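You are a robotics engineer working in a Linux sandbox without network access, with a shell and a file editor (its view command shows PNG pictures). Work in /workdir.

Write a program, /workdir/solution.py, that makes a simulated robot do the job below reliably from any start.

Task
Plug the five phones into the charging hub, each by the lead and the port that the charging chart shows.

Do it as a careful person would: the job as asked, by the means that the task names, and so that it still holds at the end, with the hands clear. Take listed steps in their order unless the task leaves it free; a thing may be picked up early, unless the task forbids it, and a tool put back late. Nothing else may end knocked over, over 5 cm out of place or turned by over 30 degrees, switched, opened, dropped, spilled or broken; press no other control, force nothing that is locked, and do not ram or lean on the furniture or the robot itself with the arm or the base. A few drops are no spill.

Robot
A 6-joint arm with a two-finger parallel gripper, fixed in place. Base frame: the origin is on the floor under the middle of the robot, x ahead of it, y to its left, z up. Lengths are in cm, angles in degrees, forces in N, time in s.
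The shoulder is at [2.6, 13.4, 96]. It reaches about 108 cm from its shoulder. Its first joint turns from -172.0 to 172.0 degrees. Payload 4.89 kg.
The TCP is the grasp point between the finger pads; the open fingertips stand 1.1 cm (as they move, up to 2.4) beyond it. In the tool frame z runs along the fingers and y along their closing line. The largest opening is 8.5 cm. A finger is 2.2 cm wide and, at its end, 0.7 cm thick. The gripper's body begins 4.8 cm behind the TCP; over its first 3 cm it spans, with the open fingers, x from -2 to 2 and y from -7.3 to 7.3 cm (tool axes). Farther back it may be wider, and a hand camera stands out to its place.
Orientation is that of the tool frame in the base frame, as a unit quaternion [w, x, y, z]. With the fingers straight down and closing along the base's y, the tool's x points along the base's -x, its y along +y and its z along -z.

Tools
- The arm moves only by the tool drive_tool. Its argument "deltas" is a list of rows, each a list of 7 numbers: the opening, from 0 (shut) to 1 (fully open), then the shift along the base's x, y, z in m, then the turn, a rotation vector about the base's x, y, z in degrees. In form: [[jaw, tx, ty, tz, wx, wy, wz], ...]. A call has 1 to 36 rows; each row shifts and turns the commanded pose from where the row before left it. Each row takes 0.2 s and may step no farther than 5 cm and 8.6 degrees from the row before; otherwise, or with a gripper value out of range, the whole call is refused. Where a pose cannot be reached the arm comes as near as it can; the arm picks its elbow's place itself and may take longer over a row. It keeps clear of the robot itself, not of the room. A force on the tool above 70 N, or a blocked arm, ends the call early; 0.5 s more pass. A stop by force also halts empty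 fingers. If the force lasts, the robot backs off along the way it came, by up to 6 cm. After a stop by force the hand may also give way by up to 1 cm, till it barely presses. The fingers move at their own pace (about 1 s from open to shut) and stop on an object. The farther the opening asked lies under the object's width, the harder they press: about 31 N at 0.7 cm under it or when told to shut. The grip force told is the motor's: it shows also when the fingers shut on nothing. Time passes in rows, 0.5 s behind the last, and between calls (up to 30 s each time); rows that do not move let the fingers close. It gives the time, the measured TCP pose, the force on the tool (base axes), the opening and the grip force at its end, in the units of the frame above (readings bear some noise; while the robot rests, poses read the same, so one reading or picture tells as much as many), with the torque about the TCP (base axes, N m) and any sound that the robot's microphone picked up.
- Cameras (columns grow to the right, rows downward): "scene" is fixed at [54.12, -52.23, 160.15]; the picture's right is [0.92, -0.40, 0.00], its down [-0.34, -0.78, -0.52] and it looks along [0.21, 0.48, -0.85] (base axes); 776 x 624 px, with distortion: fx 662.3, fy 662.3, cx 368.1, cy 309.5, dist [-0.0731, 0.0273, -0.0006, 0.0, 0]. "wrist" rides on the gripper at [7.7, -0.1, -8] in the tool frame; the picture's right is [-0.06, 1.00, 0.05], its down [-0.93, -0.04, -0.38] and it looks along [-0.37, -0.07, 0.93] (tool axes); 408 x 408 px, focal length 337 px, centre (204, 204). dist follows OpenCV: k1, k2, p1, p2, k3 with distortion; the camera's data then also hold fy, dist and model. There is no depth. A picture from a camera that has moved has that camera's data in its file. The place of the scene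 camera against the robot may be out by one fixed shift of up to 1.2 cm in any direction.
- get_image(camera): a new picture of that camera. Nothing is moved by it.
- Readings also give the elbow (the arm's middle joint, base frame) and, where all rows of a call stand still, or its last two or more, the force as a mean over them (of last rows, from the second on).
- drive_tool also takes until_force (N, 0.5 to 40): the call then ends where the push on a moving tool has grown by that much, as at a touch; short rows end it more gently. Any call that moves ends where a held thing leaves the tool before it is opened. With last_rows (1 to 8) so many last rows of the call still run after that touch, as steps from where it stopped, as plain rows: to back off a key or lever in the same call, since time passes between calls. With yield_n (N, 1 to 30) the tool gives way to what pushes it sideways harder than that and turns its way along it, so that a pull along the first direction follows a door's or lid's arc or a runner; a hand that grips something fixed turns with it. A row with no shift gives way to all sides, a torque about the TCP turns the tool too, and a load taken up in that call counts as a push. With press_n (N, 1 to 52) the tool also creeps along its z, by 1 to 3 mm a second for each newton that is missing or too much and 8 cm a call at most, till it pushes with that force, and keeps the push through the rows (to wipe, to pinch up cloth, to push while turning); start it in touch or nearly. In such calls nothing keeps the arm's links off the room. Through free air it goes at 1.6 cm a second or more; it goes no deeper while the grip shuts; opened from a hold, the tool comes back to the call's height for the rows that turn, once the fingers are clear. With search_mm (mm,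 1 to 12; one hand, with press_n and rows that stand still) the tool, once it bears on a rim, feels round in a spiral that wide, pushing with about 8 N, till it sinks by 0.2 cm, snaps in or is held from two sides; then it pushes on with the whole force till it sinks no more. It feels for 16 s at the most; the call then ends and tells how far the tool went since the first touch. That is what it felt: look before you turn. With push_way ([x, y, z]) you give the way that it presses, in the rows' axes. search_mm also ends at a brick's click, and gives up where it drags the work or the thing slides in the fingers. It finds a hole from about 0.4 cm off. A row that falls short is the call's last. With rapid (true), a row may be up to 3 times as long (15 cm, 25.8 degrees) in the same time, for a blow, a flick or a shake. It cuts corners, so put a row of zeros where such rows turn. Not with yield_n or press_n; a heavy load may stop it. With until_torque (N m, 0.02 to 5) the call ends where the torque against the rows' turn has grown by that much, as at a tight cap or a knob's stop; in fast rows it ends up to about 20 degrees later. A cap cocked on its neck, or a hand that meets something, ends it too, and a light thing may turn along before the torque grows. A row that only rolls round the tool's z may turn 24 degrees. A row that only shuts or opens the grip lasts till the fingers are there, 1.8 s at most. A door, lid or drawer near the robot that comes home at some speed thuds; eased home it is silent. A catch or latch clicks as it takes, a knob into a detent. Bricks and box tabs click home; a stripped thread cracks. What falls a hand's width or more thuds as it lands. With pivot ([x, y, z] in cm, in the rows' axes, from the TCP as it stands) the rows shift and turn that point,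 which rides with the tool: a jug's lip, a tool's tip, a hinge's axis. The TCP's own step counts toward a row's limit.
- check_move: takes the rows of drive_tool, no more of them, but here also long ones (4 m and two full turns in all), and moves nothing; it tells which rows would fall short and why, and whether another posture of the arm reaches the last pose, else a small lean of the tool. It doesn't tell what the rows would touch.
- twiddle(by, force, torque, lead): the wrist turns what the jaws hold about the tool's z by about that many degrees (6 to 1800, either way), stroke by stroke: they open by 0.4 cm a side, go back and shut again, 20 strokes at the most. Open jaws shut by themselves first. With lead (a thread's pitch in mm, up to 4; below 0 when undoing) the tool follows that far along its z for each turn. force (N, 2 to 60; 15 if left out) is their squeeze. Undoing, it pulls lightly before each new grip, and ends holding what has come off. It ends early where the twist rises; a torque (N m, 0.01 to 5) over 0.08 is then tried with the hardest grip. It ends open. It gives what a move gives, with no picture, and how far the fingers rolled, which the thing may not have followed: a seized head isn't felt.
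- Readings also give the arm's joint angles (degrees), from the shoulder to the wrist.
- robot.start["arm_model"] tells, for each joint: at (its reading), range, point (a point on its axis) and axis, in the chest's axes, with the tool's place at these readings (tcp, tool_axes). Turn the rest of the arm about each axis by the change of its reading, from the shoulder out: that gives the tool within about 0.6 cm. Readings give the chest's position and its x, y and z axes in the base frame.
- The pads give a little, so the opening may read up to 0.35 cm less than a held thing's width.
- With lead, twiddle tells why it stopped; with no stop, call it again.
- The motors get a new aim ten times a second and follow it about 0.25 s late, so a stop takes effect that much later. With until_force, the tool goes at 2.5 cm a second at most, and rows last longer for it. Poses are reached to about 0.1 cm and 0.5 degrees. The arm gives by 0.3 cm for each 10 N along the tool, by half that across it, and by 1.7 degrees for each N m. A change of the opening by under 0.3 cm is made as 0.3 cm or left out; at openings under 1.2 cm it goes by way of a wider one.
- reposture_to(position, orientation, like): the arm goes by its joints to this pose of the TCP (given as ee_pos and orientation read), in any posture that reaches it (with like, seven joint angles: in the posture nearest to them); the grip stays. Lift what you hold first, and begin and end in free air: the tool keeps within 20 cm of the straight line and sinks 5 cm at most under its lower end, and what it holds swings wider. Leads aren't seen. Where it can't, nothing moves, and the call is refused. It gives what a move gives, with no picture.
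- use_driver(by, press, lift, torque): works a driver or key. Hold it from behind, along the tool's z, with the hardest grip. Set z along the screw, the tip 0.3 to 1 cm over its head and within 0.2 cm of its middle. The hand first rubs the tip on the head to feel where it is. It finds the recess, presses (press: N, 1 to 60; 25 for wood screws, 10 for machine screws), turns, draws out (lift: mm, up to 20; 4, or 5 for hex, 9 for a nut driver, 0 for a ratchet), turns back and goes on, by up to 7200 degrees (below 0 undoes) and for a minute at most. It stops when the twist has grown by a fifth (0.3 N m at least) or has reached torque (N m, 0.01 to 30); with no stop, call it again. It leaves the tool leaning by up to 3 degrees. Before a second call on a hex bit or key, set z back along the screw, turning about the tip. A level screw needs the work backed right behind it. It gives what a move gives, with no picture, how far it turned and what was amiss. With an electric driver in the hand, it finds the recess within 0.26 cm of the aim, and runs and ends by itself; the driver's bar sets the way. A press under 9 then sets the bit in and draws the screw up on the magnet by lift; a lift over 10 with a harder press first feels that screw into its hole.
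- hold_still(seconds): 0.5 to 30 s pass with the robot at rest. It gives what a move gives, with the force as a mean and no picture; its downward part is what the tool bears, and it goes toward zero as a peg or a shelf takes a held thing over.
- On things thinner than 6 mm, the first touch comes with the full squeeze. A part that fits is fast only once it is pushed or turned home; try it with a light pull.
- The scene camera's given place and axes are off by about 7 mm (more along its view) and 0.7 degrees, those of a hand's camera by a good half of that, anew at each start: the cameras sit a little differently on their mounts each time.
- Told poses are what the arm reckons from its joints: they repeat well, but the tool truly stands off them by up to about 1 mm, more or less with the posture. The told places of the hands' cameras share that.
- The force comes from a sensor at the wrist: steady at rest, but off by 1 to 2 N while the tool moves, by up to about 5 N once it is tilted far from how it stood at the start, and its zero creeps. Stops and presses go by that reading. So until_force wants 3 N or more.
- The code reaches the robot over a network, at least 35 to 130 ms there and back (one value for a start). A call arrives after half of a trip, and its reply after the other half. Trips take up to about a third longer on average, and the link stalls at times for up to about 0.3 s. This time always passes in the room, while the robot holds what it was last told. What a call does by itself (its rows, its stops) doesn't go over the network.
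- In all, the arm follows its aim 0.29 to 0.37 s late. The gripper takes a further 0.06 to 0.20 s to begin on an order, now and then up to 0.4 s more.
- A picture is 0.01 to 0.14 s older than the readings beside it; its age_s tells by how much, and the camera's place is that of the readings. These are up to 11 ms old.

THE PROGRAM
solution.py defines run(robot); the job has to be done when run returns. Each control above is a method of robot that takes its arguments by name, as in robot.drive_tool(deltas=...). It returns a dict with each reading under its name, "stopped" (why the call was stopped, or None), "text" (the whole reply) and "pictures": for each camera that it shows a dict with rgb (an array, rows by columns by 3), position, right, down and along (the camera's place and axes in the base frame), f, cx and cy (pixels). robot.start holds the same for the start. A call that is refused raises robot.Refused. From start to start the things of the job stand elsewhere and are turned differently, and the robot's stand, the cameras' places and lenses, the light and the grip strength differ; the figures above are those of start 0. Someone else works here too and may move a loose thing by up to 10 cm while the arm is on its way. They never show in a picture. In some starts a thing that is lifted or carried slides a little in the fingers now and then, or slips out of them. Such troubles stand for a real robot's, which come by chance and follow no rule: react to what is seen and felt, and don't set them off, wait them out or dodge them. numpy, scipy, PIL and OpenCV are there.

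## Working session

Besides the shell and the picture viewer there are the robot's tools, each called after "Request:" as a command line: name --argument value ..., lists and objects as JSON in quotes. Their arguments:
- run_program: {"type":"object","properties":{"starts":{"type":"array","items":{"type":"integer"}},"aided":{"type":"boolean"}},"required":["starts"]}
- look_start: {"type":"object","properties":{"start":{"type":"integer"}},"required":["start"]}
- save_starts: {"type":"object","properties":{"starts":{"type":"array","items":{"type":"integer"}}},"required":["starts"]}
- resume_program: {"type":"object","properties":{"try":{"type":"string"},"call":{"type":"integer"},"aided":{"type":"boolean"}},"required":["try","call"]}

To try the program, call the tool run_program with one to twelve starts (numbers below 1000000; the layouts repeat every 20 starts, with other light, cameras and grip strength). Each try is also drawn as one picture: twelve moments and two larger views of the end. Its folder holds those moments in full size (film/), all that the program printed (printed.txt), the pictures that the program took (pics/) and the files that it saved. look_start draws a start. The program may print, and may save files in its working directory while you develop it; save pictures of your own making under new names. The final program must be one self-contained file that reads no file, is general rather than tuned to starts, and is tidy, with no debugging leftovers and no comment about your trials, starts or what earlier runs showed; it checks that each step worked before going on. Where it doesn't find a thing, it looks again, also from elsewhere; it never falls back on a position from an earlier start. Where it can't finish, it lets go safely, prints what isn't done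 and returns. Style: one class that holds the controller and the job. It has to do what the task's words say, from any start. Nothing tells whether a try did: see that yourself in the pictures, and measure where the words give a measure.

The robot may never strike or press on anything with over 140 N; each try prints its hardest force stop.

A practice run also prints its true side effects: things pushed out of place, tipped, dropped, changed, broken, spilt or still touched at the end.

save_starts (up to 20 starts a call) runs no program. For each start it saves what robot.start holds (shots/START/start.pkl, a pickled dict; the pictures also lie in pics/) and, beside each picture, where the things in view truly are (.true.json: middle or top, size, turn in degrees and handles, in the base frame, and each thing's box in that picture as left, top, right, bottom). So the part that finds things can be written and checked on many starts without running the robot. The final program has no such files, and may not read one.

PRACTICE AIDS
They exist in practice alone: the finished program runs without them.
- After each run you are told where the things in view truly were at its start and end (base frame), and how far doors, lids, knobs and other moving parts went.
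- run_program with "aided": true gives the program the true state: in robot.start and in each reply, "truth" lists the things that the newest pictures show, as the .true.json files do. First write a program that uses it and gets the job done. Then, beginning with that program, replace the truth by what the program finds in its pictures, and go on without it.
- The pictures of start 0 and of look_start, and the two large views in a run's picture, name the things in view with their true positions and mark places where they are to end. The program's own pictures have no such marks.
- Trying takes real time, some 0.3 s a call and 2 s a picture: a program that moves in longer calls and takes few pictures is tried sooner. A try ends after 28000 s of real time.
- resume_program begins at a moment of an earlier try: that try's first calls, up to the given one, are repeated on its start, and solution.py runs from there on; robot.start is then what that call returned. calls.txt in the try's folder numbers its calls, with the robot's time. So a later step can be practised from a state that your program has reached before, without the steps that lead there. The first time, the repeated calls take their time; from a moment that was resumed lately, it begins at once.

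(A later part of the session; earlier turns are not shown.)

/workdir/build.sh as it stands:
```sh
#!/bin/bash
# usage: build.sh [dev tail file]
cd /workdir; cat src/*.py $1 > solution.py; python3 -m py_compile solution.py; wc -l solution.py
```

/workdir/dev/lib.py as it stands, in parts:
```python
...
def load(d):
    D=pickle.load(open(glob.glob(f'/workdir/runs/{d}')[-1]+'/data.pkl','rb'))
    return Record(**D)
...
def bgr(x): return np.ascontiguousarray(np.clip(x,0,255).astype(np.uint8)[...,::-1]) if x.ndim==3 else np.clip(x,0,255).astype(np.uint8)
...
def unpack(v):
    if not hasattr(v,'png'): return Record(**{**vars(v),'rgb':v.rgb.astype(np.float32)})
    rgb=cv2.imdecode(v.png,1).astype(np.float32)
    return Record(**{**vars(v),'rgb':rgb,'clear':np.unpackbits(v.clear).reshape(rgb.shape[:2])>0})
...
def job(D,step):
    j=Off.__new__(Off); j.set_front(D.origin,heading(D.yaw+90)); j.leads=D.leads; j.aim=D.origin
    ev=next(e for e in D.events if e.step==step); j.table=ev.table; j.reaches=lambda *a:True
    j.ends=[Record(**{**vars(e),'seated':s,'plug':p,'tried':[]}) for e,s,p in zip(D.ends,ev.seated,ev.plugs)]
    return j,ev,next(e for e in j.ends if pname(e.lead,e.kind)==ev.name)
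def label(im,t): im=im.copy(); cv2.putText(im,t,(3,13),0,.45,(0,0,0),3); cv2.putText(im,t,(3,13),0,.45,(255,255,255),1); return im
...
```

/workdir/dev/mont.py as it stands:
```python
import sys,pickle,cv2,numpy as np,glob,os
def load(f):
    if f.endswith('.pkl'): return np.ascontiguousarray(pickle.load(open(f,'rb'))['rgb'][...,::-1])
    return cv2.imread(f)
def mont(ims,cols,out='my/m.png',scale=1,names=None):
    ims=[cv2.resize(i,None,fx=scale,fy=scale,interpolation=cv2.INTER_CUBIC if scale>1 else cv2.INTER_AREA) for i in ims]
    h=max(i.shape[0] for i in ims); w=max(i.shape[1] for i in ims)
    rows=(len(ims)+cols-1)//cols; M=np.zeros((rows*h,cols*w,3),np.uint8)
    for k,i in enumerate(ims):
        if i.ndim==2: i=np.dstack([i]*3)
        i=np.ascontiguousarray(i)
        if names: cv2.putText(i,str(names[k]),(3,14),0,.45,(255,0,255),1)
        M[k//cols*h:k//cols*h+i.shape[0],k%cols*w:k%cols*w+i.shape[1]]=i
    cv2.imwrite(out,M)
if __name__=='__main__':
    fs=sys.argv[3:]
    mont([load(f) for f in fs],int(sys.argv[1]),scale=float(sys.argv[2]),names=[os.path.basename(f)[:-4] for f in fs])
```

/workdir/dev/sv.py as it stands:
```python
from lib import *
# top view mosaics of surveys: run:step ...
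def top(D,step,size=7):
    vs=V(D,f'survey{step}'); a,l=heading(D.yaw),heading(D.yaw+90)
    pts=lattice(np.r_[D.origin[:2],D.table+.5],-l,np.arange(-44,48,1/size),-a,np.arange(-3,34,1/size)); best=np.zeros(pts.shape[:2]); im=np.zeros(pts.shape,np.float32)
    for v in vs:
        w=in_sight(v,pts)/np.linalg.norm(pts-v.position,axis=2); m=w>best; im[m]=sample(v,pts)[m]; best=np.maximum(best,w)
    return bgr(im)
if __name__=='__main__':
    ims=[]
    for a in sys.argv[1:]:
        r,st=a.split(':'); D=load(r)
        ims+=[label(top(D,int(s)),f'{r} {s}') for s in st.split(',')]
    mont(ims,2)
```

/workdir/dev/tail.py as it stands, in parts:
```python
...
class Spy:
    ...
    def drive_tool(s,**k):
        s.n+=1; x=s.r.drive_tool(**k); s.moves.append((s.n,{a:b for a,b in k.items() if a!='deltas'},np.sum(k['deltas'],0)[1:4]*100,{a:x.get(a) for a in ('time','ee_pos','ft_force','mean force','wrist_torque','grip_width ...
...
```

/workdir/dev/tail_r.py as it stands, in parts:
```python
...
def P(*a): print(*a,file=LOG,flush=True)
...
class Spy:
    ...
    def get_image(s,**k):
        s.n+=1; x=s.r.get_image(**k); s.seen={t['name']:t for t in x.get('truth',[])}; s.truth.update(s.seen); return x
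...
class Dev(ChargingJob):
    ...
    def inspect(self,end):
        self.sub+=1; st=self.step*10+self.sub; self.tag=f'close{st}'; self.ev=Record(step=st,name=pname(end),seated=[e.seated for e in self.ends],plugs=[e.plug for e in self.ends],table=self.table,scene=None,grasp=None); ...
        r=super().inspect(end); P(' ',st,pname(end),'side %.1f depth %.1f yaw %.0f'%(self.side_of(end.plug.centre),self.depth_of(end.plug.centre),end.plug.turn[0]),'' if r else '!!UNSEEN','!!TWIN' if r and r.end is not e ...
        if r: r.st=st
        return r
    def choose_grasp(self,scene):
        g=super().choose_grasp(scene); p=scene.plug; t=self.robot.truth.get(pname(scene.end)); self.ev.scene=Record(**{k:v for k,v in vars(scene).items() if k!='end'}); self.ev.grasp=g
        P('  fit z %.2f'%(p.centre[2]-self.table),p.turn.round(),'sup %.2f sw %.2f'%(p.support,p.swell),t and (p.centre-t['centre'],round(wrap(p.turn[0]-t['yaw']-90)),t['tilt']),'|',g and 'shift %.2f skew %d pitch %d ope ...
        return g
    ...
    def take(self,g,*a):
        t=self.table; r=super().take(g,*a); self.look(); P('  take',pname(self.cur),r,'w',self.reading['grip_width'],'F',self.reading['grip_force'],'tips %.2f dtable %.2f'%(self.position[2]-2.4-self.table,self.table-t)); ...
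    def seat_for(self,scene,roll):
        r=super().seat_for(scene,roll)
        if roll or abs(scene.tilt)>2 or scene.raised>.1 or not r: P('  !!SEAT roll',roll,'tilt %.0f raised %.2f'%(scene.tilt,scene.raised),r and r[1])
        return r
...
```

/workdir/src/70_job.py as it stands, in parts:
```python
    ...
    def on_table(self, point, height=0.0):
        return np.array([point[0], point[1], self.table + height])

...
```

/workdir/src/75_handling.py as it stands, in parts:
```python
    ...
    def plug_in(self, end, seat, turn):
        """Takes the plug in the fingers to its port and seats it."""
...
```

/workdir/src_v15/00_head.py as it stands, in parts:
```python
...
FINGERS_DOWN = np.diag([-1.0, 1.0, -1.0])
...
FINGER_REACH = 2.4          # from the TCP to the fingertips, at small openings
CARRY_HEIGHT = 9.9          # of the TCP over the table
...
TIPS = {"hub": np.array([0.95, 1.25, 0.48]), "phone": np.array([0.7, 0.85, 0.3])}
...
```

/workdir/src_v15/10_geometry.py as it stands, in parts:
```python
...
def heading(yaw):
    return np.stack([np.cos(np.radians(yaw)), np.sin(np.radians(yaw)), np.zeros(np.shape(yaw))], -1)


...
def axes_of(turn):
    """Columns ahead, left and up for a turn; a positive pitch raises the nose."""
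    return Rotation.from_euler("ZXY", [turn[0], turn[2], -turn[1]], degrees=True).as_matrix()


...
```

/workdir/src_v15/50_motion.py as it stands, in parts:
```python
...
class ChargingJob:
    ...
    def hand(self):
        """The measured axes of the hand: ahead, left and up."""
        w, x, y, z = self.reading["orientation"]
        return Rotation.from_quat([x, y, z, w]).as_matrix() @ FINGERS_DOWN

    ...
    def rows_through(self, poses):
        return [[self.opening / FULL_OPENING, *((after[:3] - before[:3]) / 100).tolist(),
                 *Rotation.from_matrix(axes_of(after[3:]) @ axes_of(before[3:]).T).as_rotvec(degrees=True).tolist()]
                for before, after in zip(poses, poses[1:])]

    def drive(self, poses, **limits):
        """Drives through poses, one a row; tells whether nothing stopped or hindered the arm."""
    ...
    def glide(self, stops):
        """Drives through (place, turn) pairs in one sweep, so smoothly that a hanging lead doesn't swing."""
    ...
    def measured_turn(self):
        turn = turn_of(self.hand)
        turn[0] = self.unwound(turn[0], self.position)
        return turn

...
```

View /workdir/my/m.png

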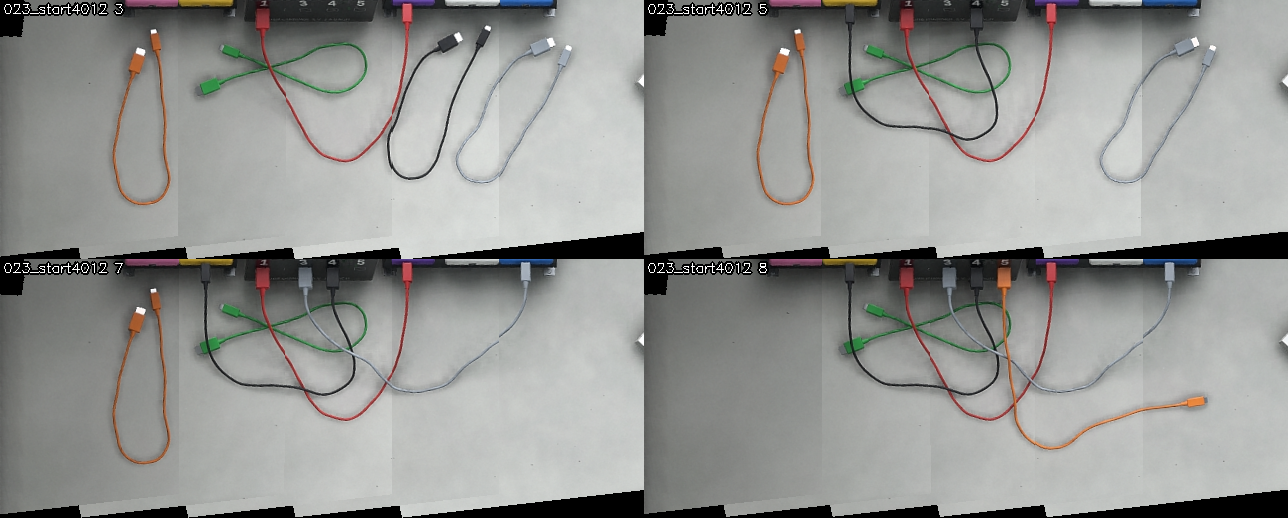

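```bash
cd /workdir/dev && cat lib.py; ls -la ../my/m.png; python3 sv.py 026_start4017:10,11 026_start4003:12,13; ls -la ../my/m.png
```

```text
import sys,glob,pickle,time
sys.path.insert(0,'/workdir/dev')
from mont import mont
exec(compile(''.join(open(f).read() for f in sorted(glob.glob('/workdir/src/*.py'))),'/workdir/solution.py','exec'))
np.set_printoptions(precision=2,suppress=True,linewidth=200)
def load(d):
    D=pickle.load(open(glob.glob(f'/workdir/runs/{d}')[-1]+'/data.pkl','rb'))
    return Record(**D)
def V(D,tag):
    return [Record(**{**vars(v),'rgb':v.rgb.astype(np.float32)}) for t,v in D.log if t==tag]
def bgr(x): return np.ascontiguousarray(np.clip(x,0,255).astype(np.uint8)[...,::-1]) if x.ndim==3 else np.clip(x,0,255).astype(np.uint8)
def show(v):
    im=bgr(v.rgb); cs,_=cv2.findContours(v.clear.astype(np.uint8),cv2.RETR_LIST,cv2.CHAIN_APPROX_NONE); cv2.drawContours(im,cs,-1,(0,255,255),1); return im
NAMES=['red','green','grey','black','orange']
def pname(lead,kind): return ('wide ' if kind=='hub' else 'small ')+NAMES[lead]+' plug'
def prep(D,vs):
    for v in vs:
        v.shares,ok=lead_shares(v,D.leads,D.origin-PORT_HEIGHT*UP,heading(D.yaw)); v.open=ok.astype(np.float32)
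    return vs
def err(p,t):
    yaw=t['yaw']+90; c=np.array(t['centre'])+heading(yaw)*(0.1 if p.kind=='phone' else 0)
    return np.r_[(p.centre-c)@axes_of((yaw,0,0)),wrap(p.turn[0]-yaw)]
PAL=np.array([[0,0,255],[0,200,0],[255,200,100],[255,0,255],[0,160,255]],float)
def paint(v): return np.clip(np.tensordot(v.shares,PAL,(0,0))+(v.open<.5)[...,None]*60,0,255).astype(np.uint8)
def crop(v,im,c,half=3.5,size=200,plugs=()):
    px=project(v,c); s=size/(2*half*v.focal[0]/((c-v.position)@v.axes[2]))
    M=np.array([[s,0,size/2-s*px[0]],[0,s,size/2-s*px[1]]]); o=cv2.warpAffine(im,M,(size,size),flags=cv2.INTER_CUBIC)
    for p in plugs:
        for sh,sz in plug_parts(p.kind)[:2]:
            q=project(v,box_corners(p.centre+sh*axes_of(p.turn)[:,0],p.turn,sz))*s+M[:,2]
            cv2.polylines(o,[(cv2.convexHull(q.astype(np.float32))*16).astype(np.int32)],True,(255,255,255) if sh==0 else (0,255,255),1,cv2.LINE_AA,4)
    return o
class Off(ChargingJob):
    def __init__(s,D):
        s.set_front(D.origin,heading(D.yaw+90)); s.leads=D.leads; s.ends=[]; s.aim=D.origin; s.q=[]
        s.find_station=lambda:(D.hub,D.ports,D.cols); s.read_chart=lambda c:(D.leads,D.phones); s.learn_job()
    def look_at(s,*a,**k): return s.q.pop(0)
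def topview(sc,table,size=300,half=6.5):
    v=sc.views[0]; c=sc.plug.centre; pts=lattice(c,heading(-90),np.linspace(-half,half,size),heading(180),np.linspace(-half,half,size))
    im=bgr(sample(v,pts)); px=lambda p:(int((c[1]-p[1]+half)/2/half*size),int((c[0]-p[0]+half)/2/half*size))
    for p in sc.others: cv2.circle(im,px(p),1,(255,255,255),-1)
    for p in plug_points(sc.plug): cv2.circle(im,px(p),1,(0,0,0) if sc.plug.lead!=3 else (200,200,200),-1)
    for p in sc.lying: cv2.circle(im,px(p),1,(255,255,0),-1)
    for p in sc.hanging: h=p[2]-table; cv2.circle(im,px(p),1,(0,255,255) if h<1 else (255,0,0) if h<2.5 else (255,0,255),-1)
    return im
def unpack(v):
    if not hasattr(v,'png'): return Record(**{**vars(v),'rgb':v.rgb.astype(np.float32)})
    rgb=cv2.imdecode(v.png,1).astype(np.float32)
    return Record(**{**vars(v),'rgb':rgb,'clear':np.unpackbits(v.clear).reshape(rgb.shape[:2])>0})
def V(D,tag): return [unpack(v) for t,v in D.log if t==tag]
def job(D,step):
    j=Off.__new__(Off); j.set_front(D.origin,heading(D.yaw+90)); j.leads=D.leads; j.aim=D.origin
    ev=next(e for e in D.events if e.step==step); j.table=ev.table; j.reaches=lambda *a:True
    j.ends=[Record(**{**vars(e),'seated':s,'plug':p,'tried':[]}) for e,s,p in zip(D.ends,ev.seated,ev.plugs)]
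    return j,ev,next(e for e in j.ends if pname(e.lead,e.kind)==ev.name)
def label(im,t): im=im.copy(); cv2.putText(im,t,(3,13),0,.45,(0,0,0),3); cv2.putText(im,t,(3,13),0,.45,(255,255,255),1); return im
def event_pics(D,step,size=300,n=3,tilted=True):
    ev=next(e for e in D.events if e.step==step); vs=V(D,f'close{step}'); R=lambda v:cv2.resize(bgr(v.rgb)[::-1,::-1],(size,size),interpolation=cv2.INTER_AREA)
    if ev.scene is None: im=R(vs[0])
    else:
        ev.scene.views=vs; im=topview(ev.scene,ev.table,size); g=ev.grasp; c=ev.scene.plug.centre; half=6.5
        px=lambda p:(int((c[1]-p[1]+half)/2/half*size),int((c[0]-p[0]+half)/2/half*size))
        for p in ev.scene.plug.cord: cv2.circle(im,px(p),2,(0,0,0),1)
        if g:
            for s in (-1,1): cv2.polylines(im,[np.array([px(g.tips+x*heading(g.turn[0])+s*(g.opening/2+y)*heading(g.turn[0]+90)) for x,y in ((-1.1,0),(1.1,0),(1.1,.7),(-1.1,.7))])],True,(0,0,255),1)
            if g.entry is not None: cv2.circle(im,px(g.entry),5,(0,0,255),1)
    hs=[R(v) for v in V(D,f'hand{step}')][:n]
    return [label(im,f'{step} {ev.name}')]+[R(vs[2])]*tilted+hs+[np.zeros_like(im)]*(n-len(hs))
-rw-r--r-- 1 agent agent 791940 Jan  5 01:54 ../my/m.png
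-rw-r--r-- 1 agent agent 791940 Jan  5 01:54 ../my/m.png
```

```bash
cd /workdir && cat dev/mont.py; rm -rf dev/my; python3 dev/sv.py 026_start4017:10,11 026_start4003:12,13; ls -la my/m.png
```

```text
import sys,pickle,cv2,numpy as np,glob,os
def load(f):
    if f.endswith('.pkl'): return np.ascontiguousarray(pickle.load(open(f,'rb'))['rgb'][...,::-1])
    return cv2.imread(f)
def mont(ims,cols,out='my/m.png',scale=1,names=None):
    ims=[cv2.resize(i,None,fx=scale,fy=scale,interpolation=cv2.INTER_CUBIC if scale>1 else cv2.INTER_AREA) for i in ims]
    h=max(i.shape[0] for i in ims); w=max(i.shape[1] for i in ims)
    rows=(len(ims)+cols-1)//cols; M=np.zeros((rows*h,cols*w,3),np.uint8)
    for k,i in enumerate(ims):
        if i.ndim==2: i=np.dstack([i]*3)
        i=np.ascontiguousarray(i)
        if names: cv2.putText(i,str(names[k]),(3,14),0,.45,(255,0,255),1)
        M[k//cols*h:k//cols*h+i.shape[0],k%cols*w:k%cols*w+i.shape[1]]=i
    cv2.imwrite(out,M)
if __name__=='__main__':
    fs=sys.argv[3:]
    mont([load(f) for f in fs],int(sys.argv[1]),scale=float(sys.argv[2]),names=[os.path.basename(f)[:-4] for f in fs])
-rw-r--r-- 1 agent agent 781882 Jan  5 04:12 my/m.png
```

View /workdir/my/m.png

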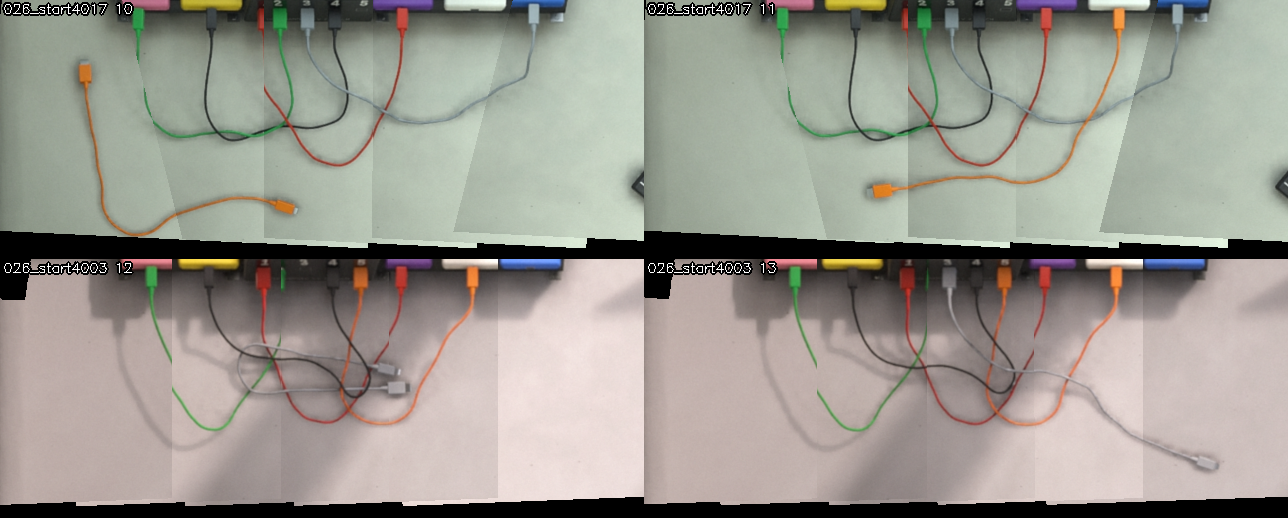

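```bash
cd /workdir && cat > /tmp/a.py <<'E'
import sys; sys.path.insert(0,'/workdir/dev')
from lib import *
D=load('026_start4017')
ims=[]
for i,(t,v) in enumerate(D.log):
    if t in('survey11','close111','hand111','check11'):
        tr=v.truth
        print(i,t,v.tcp,{k:x['centre'] for k,x in tr.items() if 'white' in k or 'small orange' in k})
        if t!='survey11': ims.append(label(bgr(unpack(v).rgb)[::-1,::-1],f'{i} {t}'))
mont(ims[:12],4,scale=.75)
E
python3 /tmp/a.py
```

```text
153 survey11 [ 78.89 -26.12 102.78] {'small orange plug': [90.0, -15.8, 78.3]}
154 survey11 [ 81.22 -10.39 102.42] {'small orange plug': [90.0, -15.8, 78.3]}
155 survey11 [ 80.54   5.16 102.43] {'small orange plug': [90.0, -15.8, 78.3]}
156 survey11 [ 79.82  20.75 102.42] {}
157 survey11 [ 76.1   36.2  102.77] {}
158 close111 [70.79 17.04 86.94] {}
159 close111 [69.8   9.49 87.35] {}
160 close111 [63.78 13.21 87.65] {}
161 close111 [67.69 22.96 87.63] {}
162 hand111 [65.96 15.98 76.19] {}
163 hand111 [87.24  0.17 79.63] {'white phone': [90.1, -15.8, 77.5]}
164 hand111 [88.93  0.24 79.61] {'white phone': [90.1, -15.8, 77.5]}
165 check11 [ 88.9  -27.83  90.23] {'small orange plug': [81.1, -16.2, 74.7]}
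166 check11 [ 90.28 -20.83  90.19] {'small orange plug': [81.1, -16.2, 74.7], 'white phone': [90.1, -15.8, 77.5]}
167 check11 [ 90.   -13.88  90.08] {'small orange plug': [81.1, -16.2, 74.7], 'white phone': [90.1, -15.8, 77.5]}
168 check11 [89.71 -6.99 90.12] {'small orange plug': [81.1, -16.2, 74.7]}
169 check11 [89.39 -0.03 90.12] {'white phone': [90.1, -15.8, 77.5]}
170 check11 [89.08  6.89 90.15] {}
171 check11 [88.8  13.83 90.13] {}
172 check11 [88.52 20.7  90.17] {}
173 check11 [88.16 27.64 90.12] {}
174 check11 [86.17 34.51 90.25] {}
```

View /workdir/my/m.png

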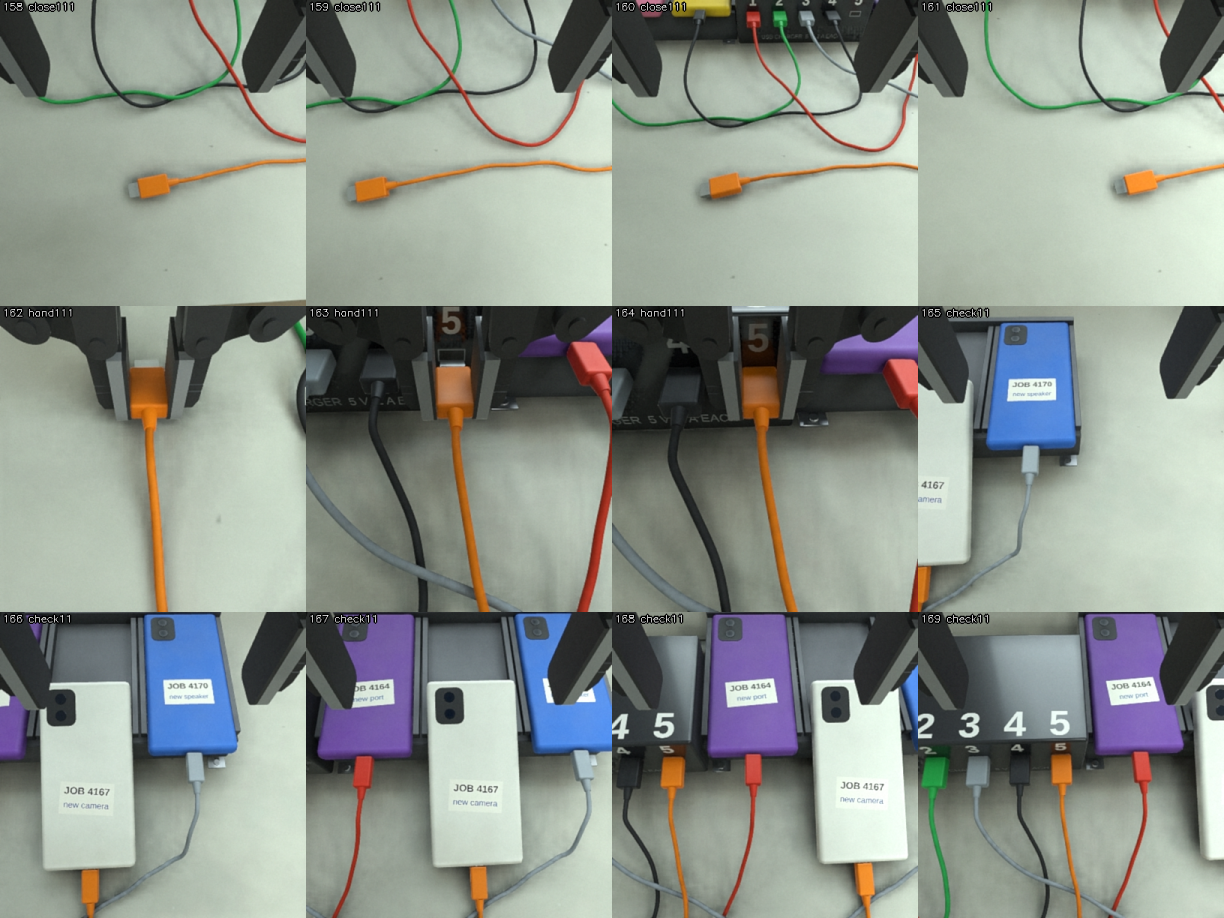

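```bash
cd /workdir && sed -n '826,833p' runs/026_start4017/calls.txt | cut -c1-400; cat dev/mkresume.py; cat dev/b1.py
```

```text
826 1000.8 s drive_tool
827 1001.9 s drive_tool
828 1001.9 s get_image
829 1003.7 s drive_tool
830 1011.6 s drive_tool
831 1013.8 s drive_tool
832 1013.9 s get_image
833 1015.0 s drive_tool
# usage: mkresume.py body.py run:step ...   -> dev/tail_r.py
from lib import *
import base64,re
S={}
for a in sys.argv[2:]:
    r,st=a.split(':'); D=load(r); st=int(st)
    call=int(re.search(rf'^#{st} t=\d+ call=(\d+)',open(f'/workdir/runs/{r}/log.txt').read(),re.M)[1])
    ev=next(e for e in D.events if e.step//10==st)
    t=float(open(f'/workdir/runs/{r}/calls.txt').read().splitlines()[call-1].split()[1])
    S[t]=dict(origin=D.origin,yaw=D.yaw,table=ev.table,leads=D.leads,eye=(D.eye.position,D.eye.axes),ends=[(e.lead,e.kind,e.port,s) for e,s in zip(D.ends,ev.seated)])
    print(r,'call',call)
tail=open('/workdir/dev/tail.py').read()
tail=tail[:tail.index('def run(')]
tail+=f'STATES=pickle.loads(__import__("base64").b64decode({base64.b64encode(pickle.dumps(S))!r}))\n'+'''
class Res(Dev):
    S=None
    def make_view(self,p):
        v=super().make_view(p)
        if self.S: v.position=self.position+self.hand@self.eye.position; v.axes=self.eye.axes@self.hand.T
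        return v
    def find_station(self):
        S=self.S=STATES[min(STATES,key=lambda t:abs(t-self.robot.start['time']))]
        self.set_front(S['origin'],heading(S['yaw']+90)); self.table=S['table']; self.eye.position,self.eye.axes=S['eye']; self.turn=self.measured_turn()
        return [e[2] for e in S['ends'][::2]],[e[2] for e in S['ends'][1::2]],None
    def read_chart(self,c): return self.S['leads'],range(5)
    def learn_job(self):
        if self.ends: return
        super().learn_job()
        for e,s in zip(self.ends,self.S['ends']): e.seated=s[3]
def run(robot):
    j=Res(Spy(robot))
    try: j.learn_job(); body(j)
    except Exception: P(traceback.format_exc()); print('EXC')
    pickle.dump(dict(log=j.log,events=j.events,origin=j.origin,yaw=j.yaw,ends=j.ends,leads=j.leads,table=j.table,eye=pack(j.eye),moves=j.robot.moves),open('data.pkl','wb'))
'''+open(sys.argv[1]).read()
open('/workdir/dev/tail_r.py','w').write(tail)
def body(j):
    if j.reading['time']>1000:
        j.survey(); j.attend(j.ends[3]); return
    j.survey(); j.sub=0; end=j.ends[2]; s=j.inspect(end); g=j.choose_grasp(s); j.cur=end; j.tag='hand1'; j.take(g,s.skim)
    P('hanging',((s.hanging-g.tips)@axes_of((g.turn[0],0,0)))[np.abs((s.hanging-g.tips)@heading(g.turn[0]+90))<.15].mean(0))
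    j.move(j.aim-3.2*heading(g.turn[0]),stride=.4); j.look()
    start=j.aim; over=j.on_table(start+np.clip(j.depth_of(start)-6,0,5)*j.ahead); j.move(j.on_table(start,CARRY_HEIGHT),stride=1.5); j.look(); steep=(j.yaw,68,0); j.glide([(over+15*UP,steep)]); j.look()
    for h in (15,15,17,19,21,23,25,27,30,33,36,40,45,50,55,59):
        j.move(over+h*UP,steep,stride=1.5,rest=3); a=j.force; b=j.reading['ft_force']; j.move(rest=8); P(h,b,a,j.force,j.reading['wrist_torque'])
    P(j.reading['text']); P(list(j.reading))
```

```bash
cd /workdir && cat > dev/b1.py <<'E'
def body(j):
    spy=j.robot; drive=spy.drive_tool; k=[0]
    def shot():
        x=spy.r.get_image(camera='scene'); k[0]+=1; cv2.imwrite(f'sc{k[0]:02d}.jpg',np.asarray(x['pictures']['scene']['rgb'])[...,::-1])
        P(k[0],x.get('ee_pos'),{t['name']:t['centre'] for t in x['truth'] if 'white' in t['name'] or 'orange' in t['name']})
    def d(**kw):
        x=drive(**kw); shot(); return x
    spy.drive_tool=d; shot()
    end=j.ends[8]; end.plug=Record(lead=4,kind='hub',centre=np.array([65.9,16.3,74.2]),turn=np.array([98.,0,0]),score=1,cord=None)
    j.sub=0; s=j.inspect(end); g=j.choose_grasp(s); j.cur=end; j.take(g,s.skim); seat=j.seat_for(s,0); j.plug_in(end,*seat)
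E
python3 dev/mkresume.py dev/b1.py 026_start4017:11 && ./build.sh dev/tail_r.py
```

```text
026_start4017 call 802
1543 solution.py
```

Request:
resume_program --try "026_start4017" --call 802 --aided true

```text
start 4017: the program ran to its end; ended at 1025 s after 62 calls; force stops 0; side effects: charge lead orange a is still touched; picture: runs/027_start4017/film.png
truly, at the start (base frame, cm): red lead middle [66.9, -1.0, 73.9]; wide red plug middle [78.0, 1.9, 74.2], turned -121.0 degrees; small red plug middle [79.9, -4.3, 74.1], turned -69.0 degrees; green lead middle [72.5, 6.5, 74.1]; wide green plug middle [78.2, 15.4, 74.2], turned -74.0 degrees; small green plug middle [86.9, 12.1, 74.1], turned -66.0 degrees; grey lead middle [60.6, -21.9, 73.9]; wide grey plug middle [66.4, -10.4, 74.2], turned -2.0 degrees; small grey plug middle [70.2, -16.6, 74.3], turned -86.0 degrees; black lead middle [72.2, -15.5, 74.0]; wide black plug middle [82.1, -6.7, 74.2], turned -63.0 degrees; small black plug middle [85.0, -12.6, 74.1], turned -63.0 degrees; orange lead middle [70.3, 32.3, 73.9]; wide orange plug middle [80.7, 25.3, 74.2], turned -148.0 degrees; charger middle [68.7, -42.9, 74.6], turned -127.0 degrees
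truly, at the end (base frame, cm): red lead middle [77.8, 3.1, 75.5]; small red plug middle [89.6, -6.6, 78.3], turned -89.0 degrees; green lead middle [77.9, 19.6, 75.6]; wide green plug middle [89.1, 10.7, 77.9], turned -88.0 degrees; grey lead middle [81.1, -9.6, 75.5]; wide grey plug middle [89.3, 7.2, 77.9], turned -87.0 degrees; small grey plug middle [90.4, -25.0, 78.4], turned -88.0 degrees; black lead middle [78.5, 11.6, 75.4]; wide black plug middle [89.4, 3.7, 77.9], turned -87.0 degrees; orange lead middle [77.9, -9.3, 75.4]; wide orange plug middle [89.6, 0.2, 78.0], turned -87.0 degrees; small orange plug middle [90.0, -15.8, 78.3], turned -88.0 degrees; purple phone middle [99.0, -6.2, 78.3], turned -88.0 degrees; white phone middle [99.4, -15.4, 78.3], turned -88.0 degrees; yellow phone middle [97.8, 21.5, 78.3], turned -88.0 degrees; blue phone middle [99.8, -24.5, 78.3], turned -88.0 degrees
```

```bash
cd /workdir && cat runs/027_start4017/log.txt | cut -c1-200 | tail -22; cat > solution.py <<'E'
import numpy as np, cv2
def run(robot):
    x=robot.get_image(camera='scene'); cv2.imwrite('sc.jpg',np.asarray(x['pictures']['scene']['rgb'])[...,::-1])
    print({t['name']:t['centre'] for t in x['truth'] if 'white' in t['name'] or 'orange' in t['name']})
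E
```

```text
10 None {'orange lead': [73.0, -4.6, 74.7], 'wide orange plug': [65.9, 16.2, 74.3], 'small orange plug': [90.0, -15.8, 78.3]}
11 None {'orange lead': [73.0, -4.6, 74.7], 'wide orange plug': [65.9, 16.2, 74.3], 'small orange plug': [90.0, -15.8, 78.3]}
12 None {'orange lead': [73.0, -4.6, 74.7], 'wide orange plug': [65.9, 16.2, 74.3], 'small orange plug': [90.0, -15.8, 78.3]}
13 None {'orange lead': [73.0, -4.6, 74.7], 'wide orange plug': [65.9, 16.2, 74.3], 'small orange plug': [90.0, -15.8, 78.3]}
14 None {'orange lead': [73.0, -4.6, 74.7], 'wide orange plug': [65.9, 16.2, 74.3], 'small orange plug': [90.0, -15.8, 78.3]}
15 None {'orange lead': [73.0, -4.6, 74.7], 'wide orange plug': [65.9, 16.2, 74.3], 'small orange plug': [90.0, -15.8, 78.3]}
16 None {'orange lead': [73.0, -4.6, 74.7], 'wide orange plug': [65.9, 16.2, 74.3], 'small orange plug': [90.0, -15.8, 78.3]}
17 None {'orange lead': [73.0, -4.6, 74.7], 'wide orange plug': [65.9, 16.2, 74.3], 'small orange plug': [90.0, -15.8, 78.3]}
  take wide orange plug True w 1.66 F 29.8 tips 0.09 dtable -0.04
  !!SEAT roll 0 tilt -4 raised 0.00 [2.58 4.68 0.29]
18 None {'orange lead': [73.3, -3.8, 76.8], 'wide orange plug': [65.8, 16.2, 81.7], 'small orange plug': [90.0, -15.8, 78.3]}
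19 None {'orange lead': [77.4, -9.5, 76.4], 'wide orange plug': [87.7, 0.0, 81.7], 'small orange plug': [90.0, -15.8, 78.3], 'white phone': [99.4, -15.4, 78.3]}
20 None {'orange lead': [77.1, -9.4, 75.3], 'wide orange plug': [87.7, 0.0, 78.0], 'small orange plug': [90.0, -15.8, 78.3], 'white phone': [99.4, -15.4, 78.3]}
    held -87.0 [ 0.21 -0.08 -1.84] 88 to home [-1.85 -0.22  0.09]
21 None {'orange lead': [77.2, -9.4, 75.3], 'wide orange plug': [88.1, 0.0, 78.0], 'small orange plug': [90.0, -15.8, 78.3], 'white phone': [99.4, -15.4, 78.3]}
22 None {'orange lead': [77.2, -9.4, 75.3], 'wide orange plug': [88.1, 0.2, 78.0], 'small orange plug': [90.0, -15.8, 78.3], 'white phone': [99.4, -15.4, 78.3]}
23 None {'orange lead': [77.3, -9.4, 75.3], 'wide orange plug': [88.2, 0.1, 78.0], 'small orange plug': [90.0, -15.8, 78.3], 'white phone': [99.4, -15.4, 78.3]}
24 None {'orange lead': [77.6, -9.4, 75.4], 'wide orange plug': [88.9, 0.1, 78.0], 'small orange plug': [90.0, -15.8, 78.3], 'white phone': [99.4, -15.4, 78.3]}
      7 [-0.56 -0.04  0.  ] [0.1, -0.2, -0.2] None w 1.7
25 None {'orange lead': [77.9, -9.3, 75.4], 'wide orange plug': [89.6, 0.2, 78.0], 'small orange plug': [90.0, -15.8, 78.3], 'white phone': [99.4, -15.4, 78.3]}
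      22 [ 0.05 -0.01 -0.03] [-1.7, 0.7, -1.4] snap w 1.66
    after -87.0 [ 0.3  -0.09 -1.83] 88 to home [ 0.05 -0.1   0.09]
```

Request:
resume_program --try "026_start4017" --call 828 --aided true

```text
start 4017: the program ran to its end; ended at 1002 s after 1 calls; force stops 0; side effects: charge lead orange a is still touched; picture: runs/028_start4017/film.png
truly, at the start (base frame, cm): red lead middle [66.9, -1.0, 73.9]; wide red plug middle [78.0, 1.9, 74.2], turned -121.0 degrees; small red plug middle [79.9, -4.3, 74.1], turned -69.0 degrees; green lead middle [72.5, 6.5, 74.1]; wide green plug middle [78.2, 15.4, 74.2], turned -74.0 degrees; small green plug middle [86.9, 12.1, 74.1], turned -66.0 degrees; grey lead middle [60.6, -21.9, 73.9]; wide grey plug middle [66.4, -10.4, 74.2], turned -2.0 degrees; small grey plug middle [70.2, -16.6, 74.3], turned -86.0 degrees; black lead middle [72.2, -15.5, 74.0]; wide black plug middle [82.1, -6.7, 74.2], turned -63.0 degrees; small black plug middle [85.0, -12.6, 74.1], turned -63.0 degrees; orange lead middle [70.3, 32.3, 73.9]; wide orange plug middle [80.7, 25.3, 74.2], turned -148.0 degrees; charger middle [68.7, -42.9, 74.6], turned -127.0 degrees
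truly, at the end (base frame, cm): red lead middle [77.8, 3.1, 75.5]; wide red plug middle [89.0, 14.2, 77.9], turned -87.0 degrees; small red plug middle [89.6, -6.6, 78.3], turned -89.0 degrees; green lead middle [77.9, 19.6, 75.6]; wide green plug middle [89.1, 10.7, 77.9], turned -88.0 degrees; small green plug middle [88.0, 30.3, 78.3], turned -89.0 degrees; grey lead middle [81.1, -9.6, 75.6]; wide grey plug middle [89.3, 7.2, 77.9], turned -87.0 degrees; small grey plug middle [90.4, -25.0, 78.4], turned -88.0 degrees; black lead middle [78.5, 11.6, 75.4]; wide black plug middle [89.4, 3.7, 77.9], turned -87.0 degrees; small black plug middle [88.4, 21.1, 78.3], turned -88.0 degrees; orange lead middle [73.0, -4.6, 74.7]; wide orange plug middle [65.9, 16.2, 74.3], turned 11.0 degrees; small orange plug middle [90.0, -15.8, 78.3], turned -88.0 degrees; yellow phone middle [97.8, 21.5, 78.3], turned -88.0 degrees
{'orange lead': [73.0, -4.6, 74.7], 'wide orange plug': [65.9, 16.2, 74.3], 'small orange plug': [90.0, -15.8, 78.3]}
```

```bash
cd /workdir && cat > solution.py <<'E'
import numpy as np, cv2
def run(robot):
    for k in range(3):
        x=robot.get_image(camera='scene'); cv2.imwrite(f'sc{k}.jpg',np.asarray(x['pictures']['scene']['rgb'])[...,::-1])
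        print({t['name']:t['centre'] for t in x['truth'] if 'white' in t['name'] or 'orange' in t['name']})
        robot.hold_still(seconds=.5)
E
```

```text
(no output)
```

Request:
resume_program --try "026_start4017" --call 829 --aided true

```text
start 4017: the program ran to its end; ended at 1007 s after 6 calls; force stops 0; side effects: charge lead orange a is still touched; picture: runs/029_start4017/film.png
truly, at the start (base frame, cm): red lead middle [66.9, -1.0, 73.9]; wide red plug middle [78.0, 1.9, 74.2], turned -121.0 degrees; small red plug middle [79.9, -4.3, 74.1], turned -69.0 degrees; green lead middle [72.5, 6.5, 74.1]; wide green plug middle [78.2, 15.4, 74.2], turned -74.0 degrees; small green plug middle [86.9, 12.1, 74.1], turned -66.0 degrees; grey lead middle [60.6, -21.9, 73.9]; wide grey plug middle [66.4, -10.4, 74.2], turned -2.0 degrees; small grey plug middle [70.2, -16.6, 74.3], turned -86.0 degrees; black lead middle [72.2, -15.5, 74.0]; wide black plug middle [82.1, -6.7, 74.2], turned -63.0 degrees; small black plug middle [85.0, -12.6, 74.1], turned -63.0 degrees; orange lead middle [70.3, 32.3, 73.9]; wide orange plug middle [80.7, 25.3, 74.2], turned -148.0 degrees; charger middle [68.7, -42.9, 74.6], turned -127.0 degrees
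truly, at the end (base frame, cm): red lead middle [77.8, 3.1, 75.5]; wide red plug middle [89.0, 14.2, 77.9], turned -87.0 degrees; small red plug middle [89.6, -6.6, 78.3], turned -89.0 degrees; green lead middle [77.9, 19.6, 75.6]; wide green plug middle [89.1, 10.7, 77.9], turned -88.0 degrees; small green plug middle [88.0, 30.3, 78.3], turned -89.0 degrees; grey lead middle [81.1, -9.6, 75.6]; wide grey plug middle [89.3, 7.2, 77.9], turned -87.0 degrees; small grey plug middle [90.4, -25.0, 78.4], turned -88.0 degrees; black lead middle [78.5, 11.6, 75.4]; wide black plug middle [89.4, 3.7, 77.9], turned -87.0 degrees; small black plug middle [88.4, 21.1, 78.3], turned -88.0 degrees; orange lead middle [73.4, -3.8, 76.8]; wide orange plug middle [65.9, 16.2, 81.7], turned 11.0 degrees; small orange plug middle [90.0, -15.8, 78.3], turned -88.0 degrees; yellow phone middle [97.8, 21.5, 78.3], turned -88.0 degrees
{'orange lead': [73.4, -3.8, 76.8], 'wide orange plug': [65.9, 16.2, 81.7], 'small orange plug': [90.0, -15.8, 78.3]}
{'orange lead': [73.4, -3.8, 76.8], 'wide orange plug': [65.9, 16.2, 81.7], 'small orange plug': [90.0, -15.8, 78.3]}
{'orange lead': [73.4, -3.8, 76.8], 'wide orange plug': [65.9, 16.2, 81.7], 'small orange plug': [90.0, -15.8, 78.3]}
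```

Request:
resume_program --try "026_start4017" --call 830 --aided true

```text
start 4017: the program ran to its end; ended at 1015 s after 6 calls; force stops 0; side effects: charge lead orange a is still touched; picture: runs/030_start4017/film.png
truly, at the start (base frame, cm): red lead middle [66.9, -1.0, 73.9]; wide red plug middle [78.0, 1.9, 74.2], turned -121.0 degrees; small red plug middle [79.9, -4.3, 74.1], turned -69.0 degrees; green lead middle [72.5, 6.5, 74.1]; wide green plug middle [78.2, 15.4, 74.2], turned -74.0 degrees; small green plug middle [86.9, 12.1, 74.1], turned -66.0 degrees; grey lead middle [60.6, -21.9, 73.9]; wide grey plug middle [66.4, -10.4, 74.2], turned -2.0 degrees; small grey plug middle [70.2, -16.6, 74.3], turned -86.0 degrees; black lead middle [72.2, -15.5, 74.0]; wide black plug middle [82.1, -6.7, 74.2], turned -63.0 degrees; small black plug middle [85.0, -12.6, 74.1], turned -63.0 degrees; orange lead middle [70.3, 32.3, 73.9]; wide orange plug middle [80.7, 25.3, 74.2], turned -148.0 degrees; charger middle [68.7, -42.9, 74.6], turned -127.0 degrees
truly, at the end (base frame, cm): red lead middle [77.8, 3.1, 75.5]; wide red plug middle [89.0, 14.2, 77.9], turned -87.0 degrees; small red plug middle [89.6, -6.6, 78.3], turned -89.0 degrees; green lead middle [77.9, 19.6, 75.6]; wide green plug middle [89.1, 10.7, 77.9], turned -88.0 degrees; grey lead middle [81.0, -9.7, 75.4]; wide grey plug middle [89.3, 7.2, 77.9], turned -87.0 degrees; small grey plug middle [90.4, -25.0, 78.4], turned -88.0 degrees; black lead middle [78.5, 11.6, 75.4]; wide black plug middle [89.4, 3.7, 77.9], turned -87.0 degrees; orange lead middle [73.2, -6.9, 75.6]; wide orange plug middle [87.9, 0.1, 81.8], turned -87.0 degrees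; small orange plug middle [81.1, -16.2, 74.7], turned -87.0 degrees; purple phone middle [99.0, -6.2, 78.3], turned -88.0 degrees; white phone middle [90.1, -15.8, 77.5], turned -87.0 degrees; yellow phone middle [97.8, 21.5, 78.3], turned -88.0 degrees
{'orange lead': [73.2, -6.9, 75.6], 'wide orange plug': [87.9, 0.1, 81.8], 'small orange plug': [81.1, -16.2, 74.7], 'white phone': [90.1, -15.8, 77.5]}
{'orange lead': [73.2, -6.9, 75.6], 'wide orange plug': [87.9, 0.1, 81.8], 'small orange plug': [81.1, -16.2, 74.7], 'white phone': [90.1, -15.8, 77.5]}
{'orange lead': [73.2, -6.9, 75.6], 'wide orange plug': [87.9, 0.1, 81.8], 'small orange plug': [81.1, -16.2, 74.7], 'white phone': [90.1, -15.8, 77.5]}
```

```bash
cd /workdir && cat > /tmp/t.py <<'E'

def run(robot):
    j=ChargingJob.__new__(ChargingJob); j.robot=robot; j.reading=robot.start; j.aim=j.position; j.turn=j.measured_turn(); j.opening=0; j.snapped=j.popped=False
    def shot(k):
        x=robot.get_image(camera='scene'); cv2.imwrite(f'sc{k}.jpg',np.asarray(x['pictures']['scene']['rgb'])[...,::-1])
        print(j.position,j.turn.round(),{t['name'][:8]:t['centre'] for t in x['truth'] if 'orange' in t['name']})
    turn=(2.61,10.42,.25); above=j.aim+[21.31,-15.76,0]
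    j.glide([(above-7*heading(2.56),turn),(above,turn)]); shot(0)
E
./build.sh /tmp/t.py
```

```text
1422 solution.py
```

Request:
resume_program --try "026_start4017" --call 829 --aided true

```text
start 4017: the program ran to its end; ended at 1012 s after 2 calls; force stops 0; side effects: charge lead orange a is still touched; picture: runs/031_start4017/film.png
truly, at the start (base frame, cm): red lead middle [66.9, -1.0, 73.9]; wide red plug middle [78.0, 1.9, 74.2], turned -121.0 degrees; small red plug middle [79.9, -4.3, 74.1], turned -69.0 degrees; green lead middle [72.5, 6.5, 74.1]; wide green plug middle [78.2, 15.4, 74.2], turned -74.0 degrees; small green plug middle [86.9, 12.1, 74.1], turned -66.0 degrees; grey lead middle [60.6, -21.9, 73.9]; wide grey plug middle [66.4, -10.4, 74.2], turned -2.0 degrees; small grey plug middle [70.2, -16.6, 74.3], turned -86.0 degrees; black lead middle [72.2, -15.5, 74.0]; wide black plug middle [82.1, -6.7, 74.2], turned -63.0 degrees; small black plug middle [85.0, -12.6, 74.1], turned -63.0 degrees; orange lead middle [70.3, 32.3, 73.9]; wide orange plug middle [80.7, 25.3, 74.2], turned -148.0 degrees; charger middle [68.7, -42.9, 74.6], turned -127.0 degrees
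truly, at the end (base frame, cm): red lead middle [77.8, 3.1, 75.5]; wide red plug middle [89.0, 14.2, 77.9], turned -87.0 degrees; small red plug middle [89.6, -6.6, 78.3], turned -89.0 degrees; green lead middle [77.9, 19.6, 75.6]; wide green plug middle [89.1, 10.7, 77.9], turned -88.0 degrees; grey lead middle [81.1, -9.6, 75.6]; wide grey plug middle [89.3, 7.2, 77.9], turned -87.0 degrees; small grey plug middle [90.4, -25.0, 78.4], turned -88.0 degrees; black lead middle [78.5, 11.6, 75.4]; wide black plug middle [89.4, 3.7, 77.9], turned -87.0 degrees; orange lead middle [77.5, -9.5, 76.3]; wide orange plug middle [87.9, 0.1, 81.8], turned -87.0 degrees; small orange plug middle [90.0, -15.8, 78.3], turned -88.0 degrees; purple phone middle [99.0, -6.2, 78.3], turned -88.0 degrees; white phone middle [99.4, -15.4, 78.3], turned -88.0 degrees; yellow phone middle [97.8, 21.5, 78.3], turned -88.0 degrees
[87.19  0.13 83.59] [ 3. 10.  0.] {'orange l': [77.5, -9.5, 76.3], 'wide ora': [87.9, 0.1, 81.8], 'small or': [90.0, -15.8, 78.3]}
```

```bash
cd /workdir && cat > /tmp/a.py <<'E'
import sys; sys.path.insert(0,'/workdir/dev')
from lib import *
D=load('026_start4017')
j,ev,end=job(D,111); j.table=D.table
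v=D.log[162][1]; sc=ev.scene; sc.end=end; g=ev.grasp
q=Rotation.from_matrix(v.hand@FINGERS_DOWN).as_quat(); j.reading=dict(ee_pos=v.tcp,orientation=[q[3],*q[:3]],grip_width=v.width)
seat,turn=j.seat_for(sc,0); print(seat,turn)
place=g.tips+FINGER_REACH*axes_of(g.turn)[:,2]; j.aim=j.on_table(place,CARRY_HEIGHT); j.turn=g.turn; j.opening=0
above=j.on_table(seat-(TIPS['hub'][0]+.7)*j.ahead,CARRY_HEIGHT)
j.drive=lambda poses:j.rows_through(poses)
rows=j.glide([(above-7*j.ahead,turn),(above,turn)])
np.set_printoptions(precision=8); print(np.sum(rows,0)[1:4]*100,[m[2] for m in D.moves if m[0]==830])
np.set_printoptions(precision=2); print((np.array(rows)*[1,100,100,100,1,1,1])[::3])
open('/tmp/rows.py','w').write('ROWS='+repr(rows)+'\n')
E
python3 /tmp/a.py; cat /tmp/rows.py > solution.py; cat >> solution.py <<'E'
import numpy as np, cv2
def run(robot):
    x=robot.drive_tool(deltas=ROWS); print(x['text'])
E
```

```text
[88.92  0.26 79.66] [ 2.61 10.42  0.25]
[ 21.30880542 -15.76277127   0.        ] [array([ 21.30880542, -15.76277127,   0.        ])]
[[ 0.    0.08 -0.09  0.    0.06  0.01 -0.54]
 [ 0.    0.31 -0.35  0.    0.23  0.03 -2.17]
 [ 0.    0.55 -0.62  0.    0.4  -0.01 -3.79]
 [ 0.    0.55 -0.62  0.    0.39 -0.08 -3.79]
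 [ 0.    0.55 -0.62  0.    0.37 -0.16 -3.79]
 [ 0.    0.55 -0.62  0.    0.33 -0.23 -3.79]
 [ 0.    0.55 -0.62  0.    0.28 -0.29 -3.79]
 [ 0.    0.55 -0.62  0.    0.21 -0.34 -3.79]
 [ 0.    0.55 -0.62  0.    0.14 -0.37 -3.79]
 [ 0.    0.55 -0.62  0.    0.07 -0.4  -3.79]
 [ 0.    1.67  0.07  0.    0.    0.    0.  ]
 [ 0.    0.67  0.03  0.    0.    0.    0.  ]]
```

Request:
resume_program --try "026_start4017" --call 829 --aided true

```text
start 4017: the program ran to its end; ended at 1012 s after 1 calls; force stops 0; side effects: charge lead orange a is still touched; picture: runs/032_start4017/film.png
truly, at the start (base frame, cm): red lead middle [66.9, -1.0, 73.9]; wide red plug middle [78.0, 1.9, 74.2], turned -121.0 degrees; small red plug middle [79.9, -4.3, 74.1], turned -69.0 degrees; green lead middle [72.5, 6.5, 74.1]; wide green plug middle [78.2, 15.4, 74.2], turned -74.0 degrees; small green plug middle [86.9, 12.1, 74.1], turned -66.0 degrees; grey lead middle [60.6, -21.9, 73.9]; wide grey plug middle [66.4, -10.4, 74.2], turned -2.0 degrees; small grey plug middle [70.2, -16.6, 74.3], turned -86.0 degrees; black lead middle [72.2, -15.5, 74.0]; wide black plug middle [82.1, -6.7, 74.2], turned -63.0 degrees; small black plug middle [85.0, -12.6, 74.1], turned -63.0 degrees; orange lead middle [70.3, 32.3, 73.9]; wide orange plug middle [80.7, 25.3, 74.2], turned -148.0 degrees; charger middle [68.7, -42.9, 74.6], turned -127.0 degrees
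truly, at the end (base frame, cm): red lead middle [77.8, 3.1, 75.5]; wide red plug middle [89.0, 14.2, 77.9], turned -87.0 degrees; small red plug middle [89.6, -6.6, 78.3], turned -89.0 degrees; green lead middle [77.9, 19.6, 75.6]; wide green plug middle [89.1, 10.7, 77.9], turned -88.0 degrees; grey lead middle [81.1, -9.6, 75.6]; wide grey plug middle [89.3, 7.2, 77.9], turned -87.0 degrees; small grey plug middle [90.4, -25.0, 78.4], turned -88.0 degrees; black lead middle [78.5, 11.6, 75.4]; wide black plug middle [89.4, 3.7, 77.9], turned -87.0 degrees; orange lead middle [77.5, -9.5, 76.3]; wide orange plug middle [87.9, 0.1, 81.8], turned -87.0 degrees; small orange plug middle [90.0, -15.8, 78.3], turned -88.0 degrees; purple phone middle [99.0, -6.2, 78.3], turned -88.0 degrees; white phone middle [99.4, -15.4, 78.3], turned -88.0 degrees; yellow phone middle [97.8, 21.5, 78.3], turned -88.0 degrees
time: 1011.5
ee_pos: [87.25, 0.11, 83.53]
orientation: [0.09, -0.024, 0.996, 0.004]
ft_force: [-0.4, -0.1, -0.1]
wrist_torque: [0.0, -0.08, 0.04]
grip_width: 1.7
grip_force: 30.1
joint angles: [-10.1, 47.9, 0.0, 70.8, 128.8, 87.6, -12.7]
elbow: [37.2, -4.91, 124.52]
joints allow a turn about the tool's z of: [180.0, -160.0]
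chest position: [-0.01, 0.01, 95.99]
chest axes: [[1.0, 0.0, 0.0], [0.0, 1.0, 0.0], [0.0, 0.0, 1.0]]
```

```bash
cd /workdir && cat /tmp/rows.py > solution.py; cat >> solution.py <<'E'
import numpy as np, cv2, time
def run(robot):
    back=[[0,*(-np.array(r[1:])).tolist()] for r in ROWS[::-1]]
    out=[]
    for k in range(30):
        time.sleep(0.05+0.013*k)
        x=robot.drive_tool(deltas=back if k%2 else ROWS)
        y=robot.get_image(camera='scene'); t={t['name']:t['centre'] for t in y['truth']}
        out.append(t.get('small orange plug',[None])[0])
    print(out)
E
```

```text
(no output)
```

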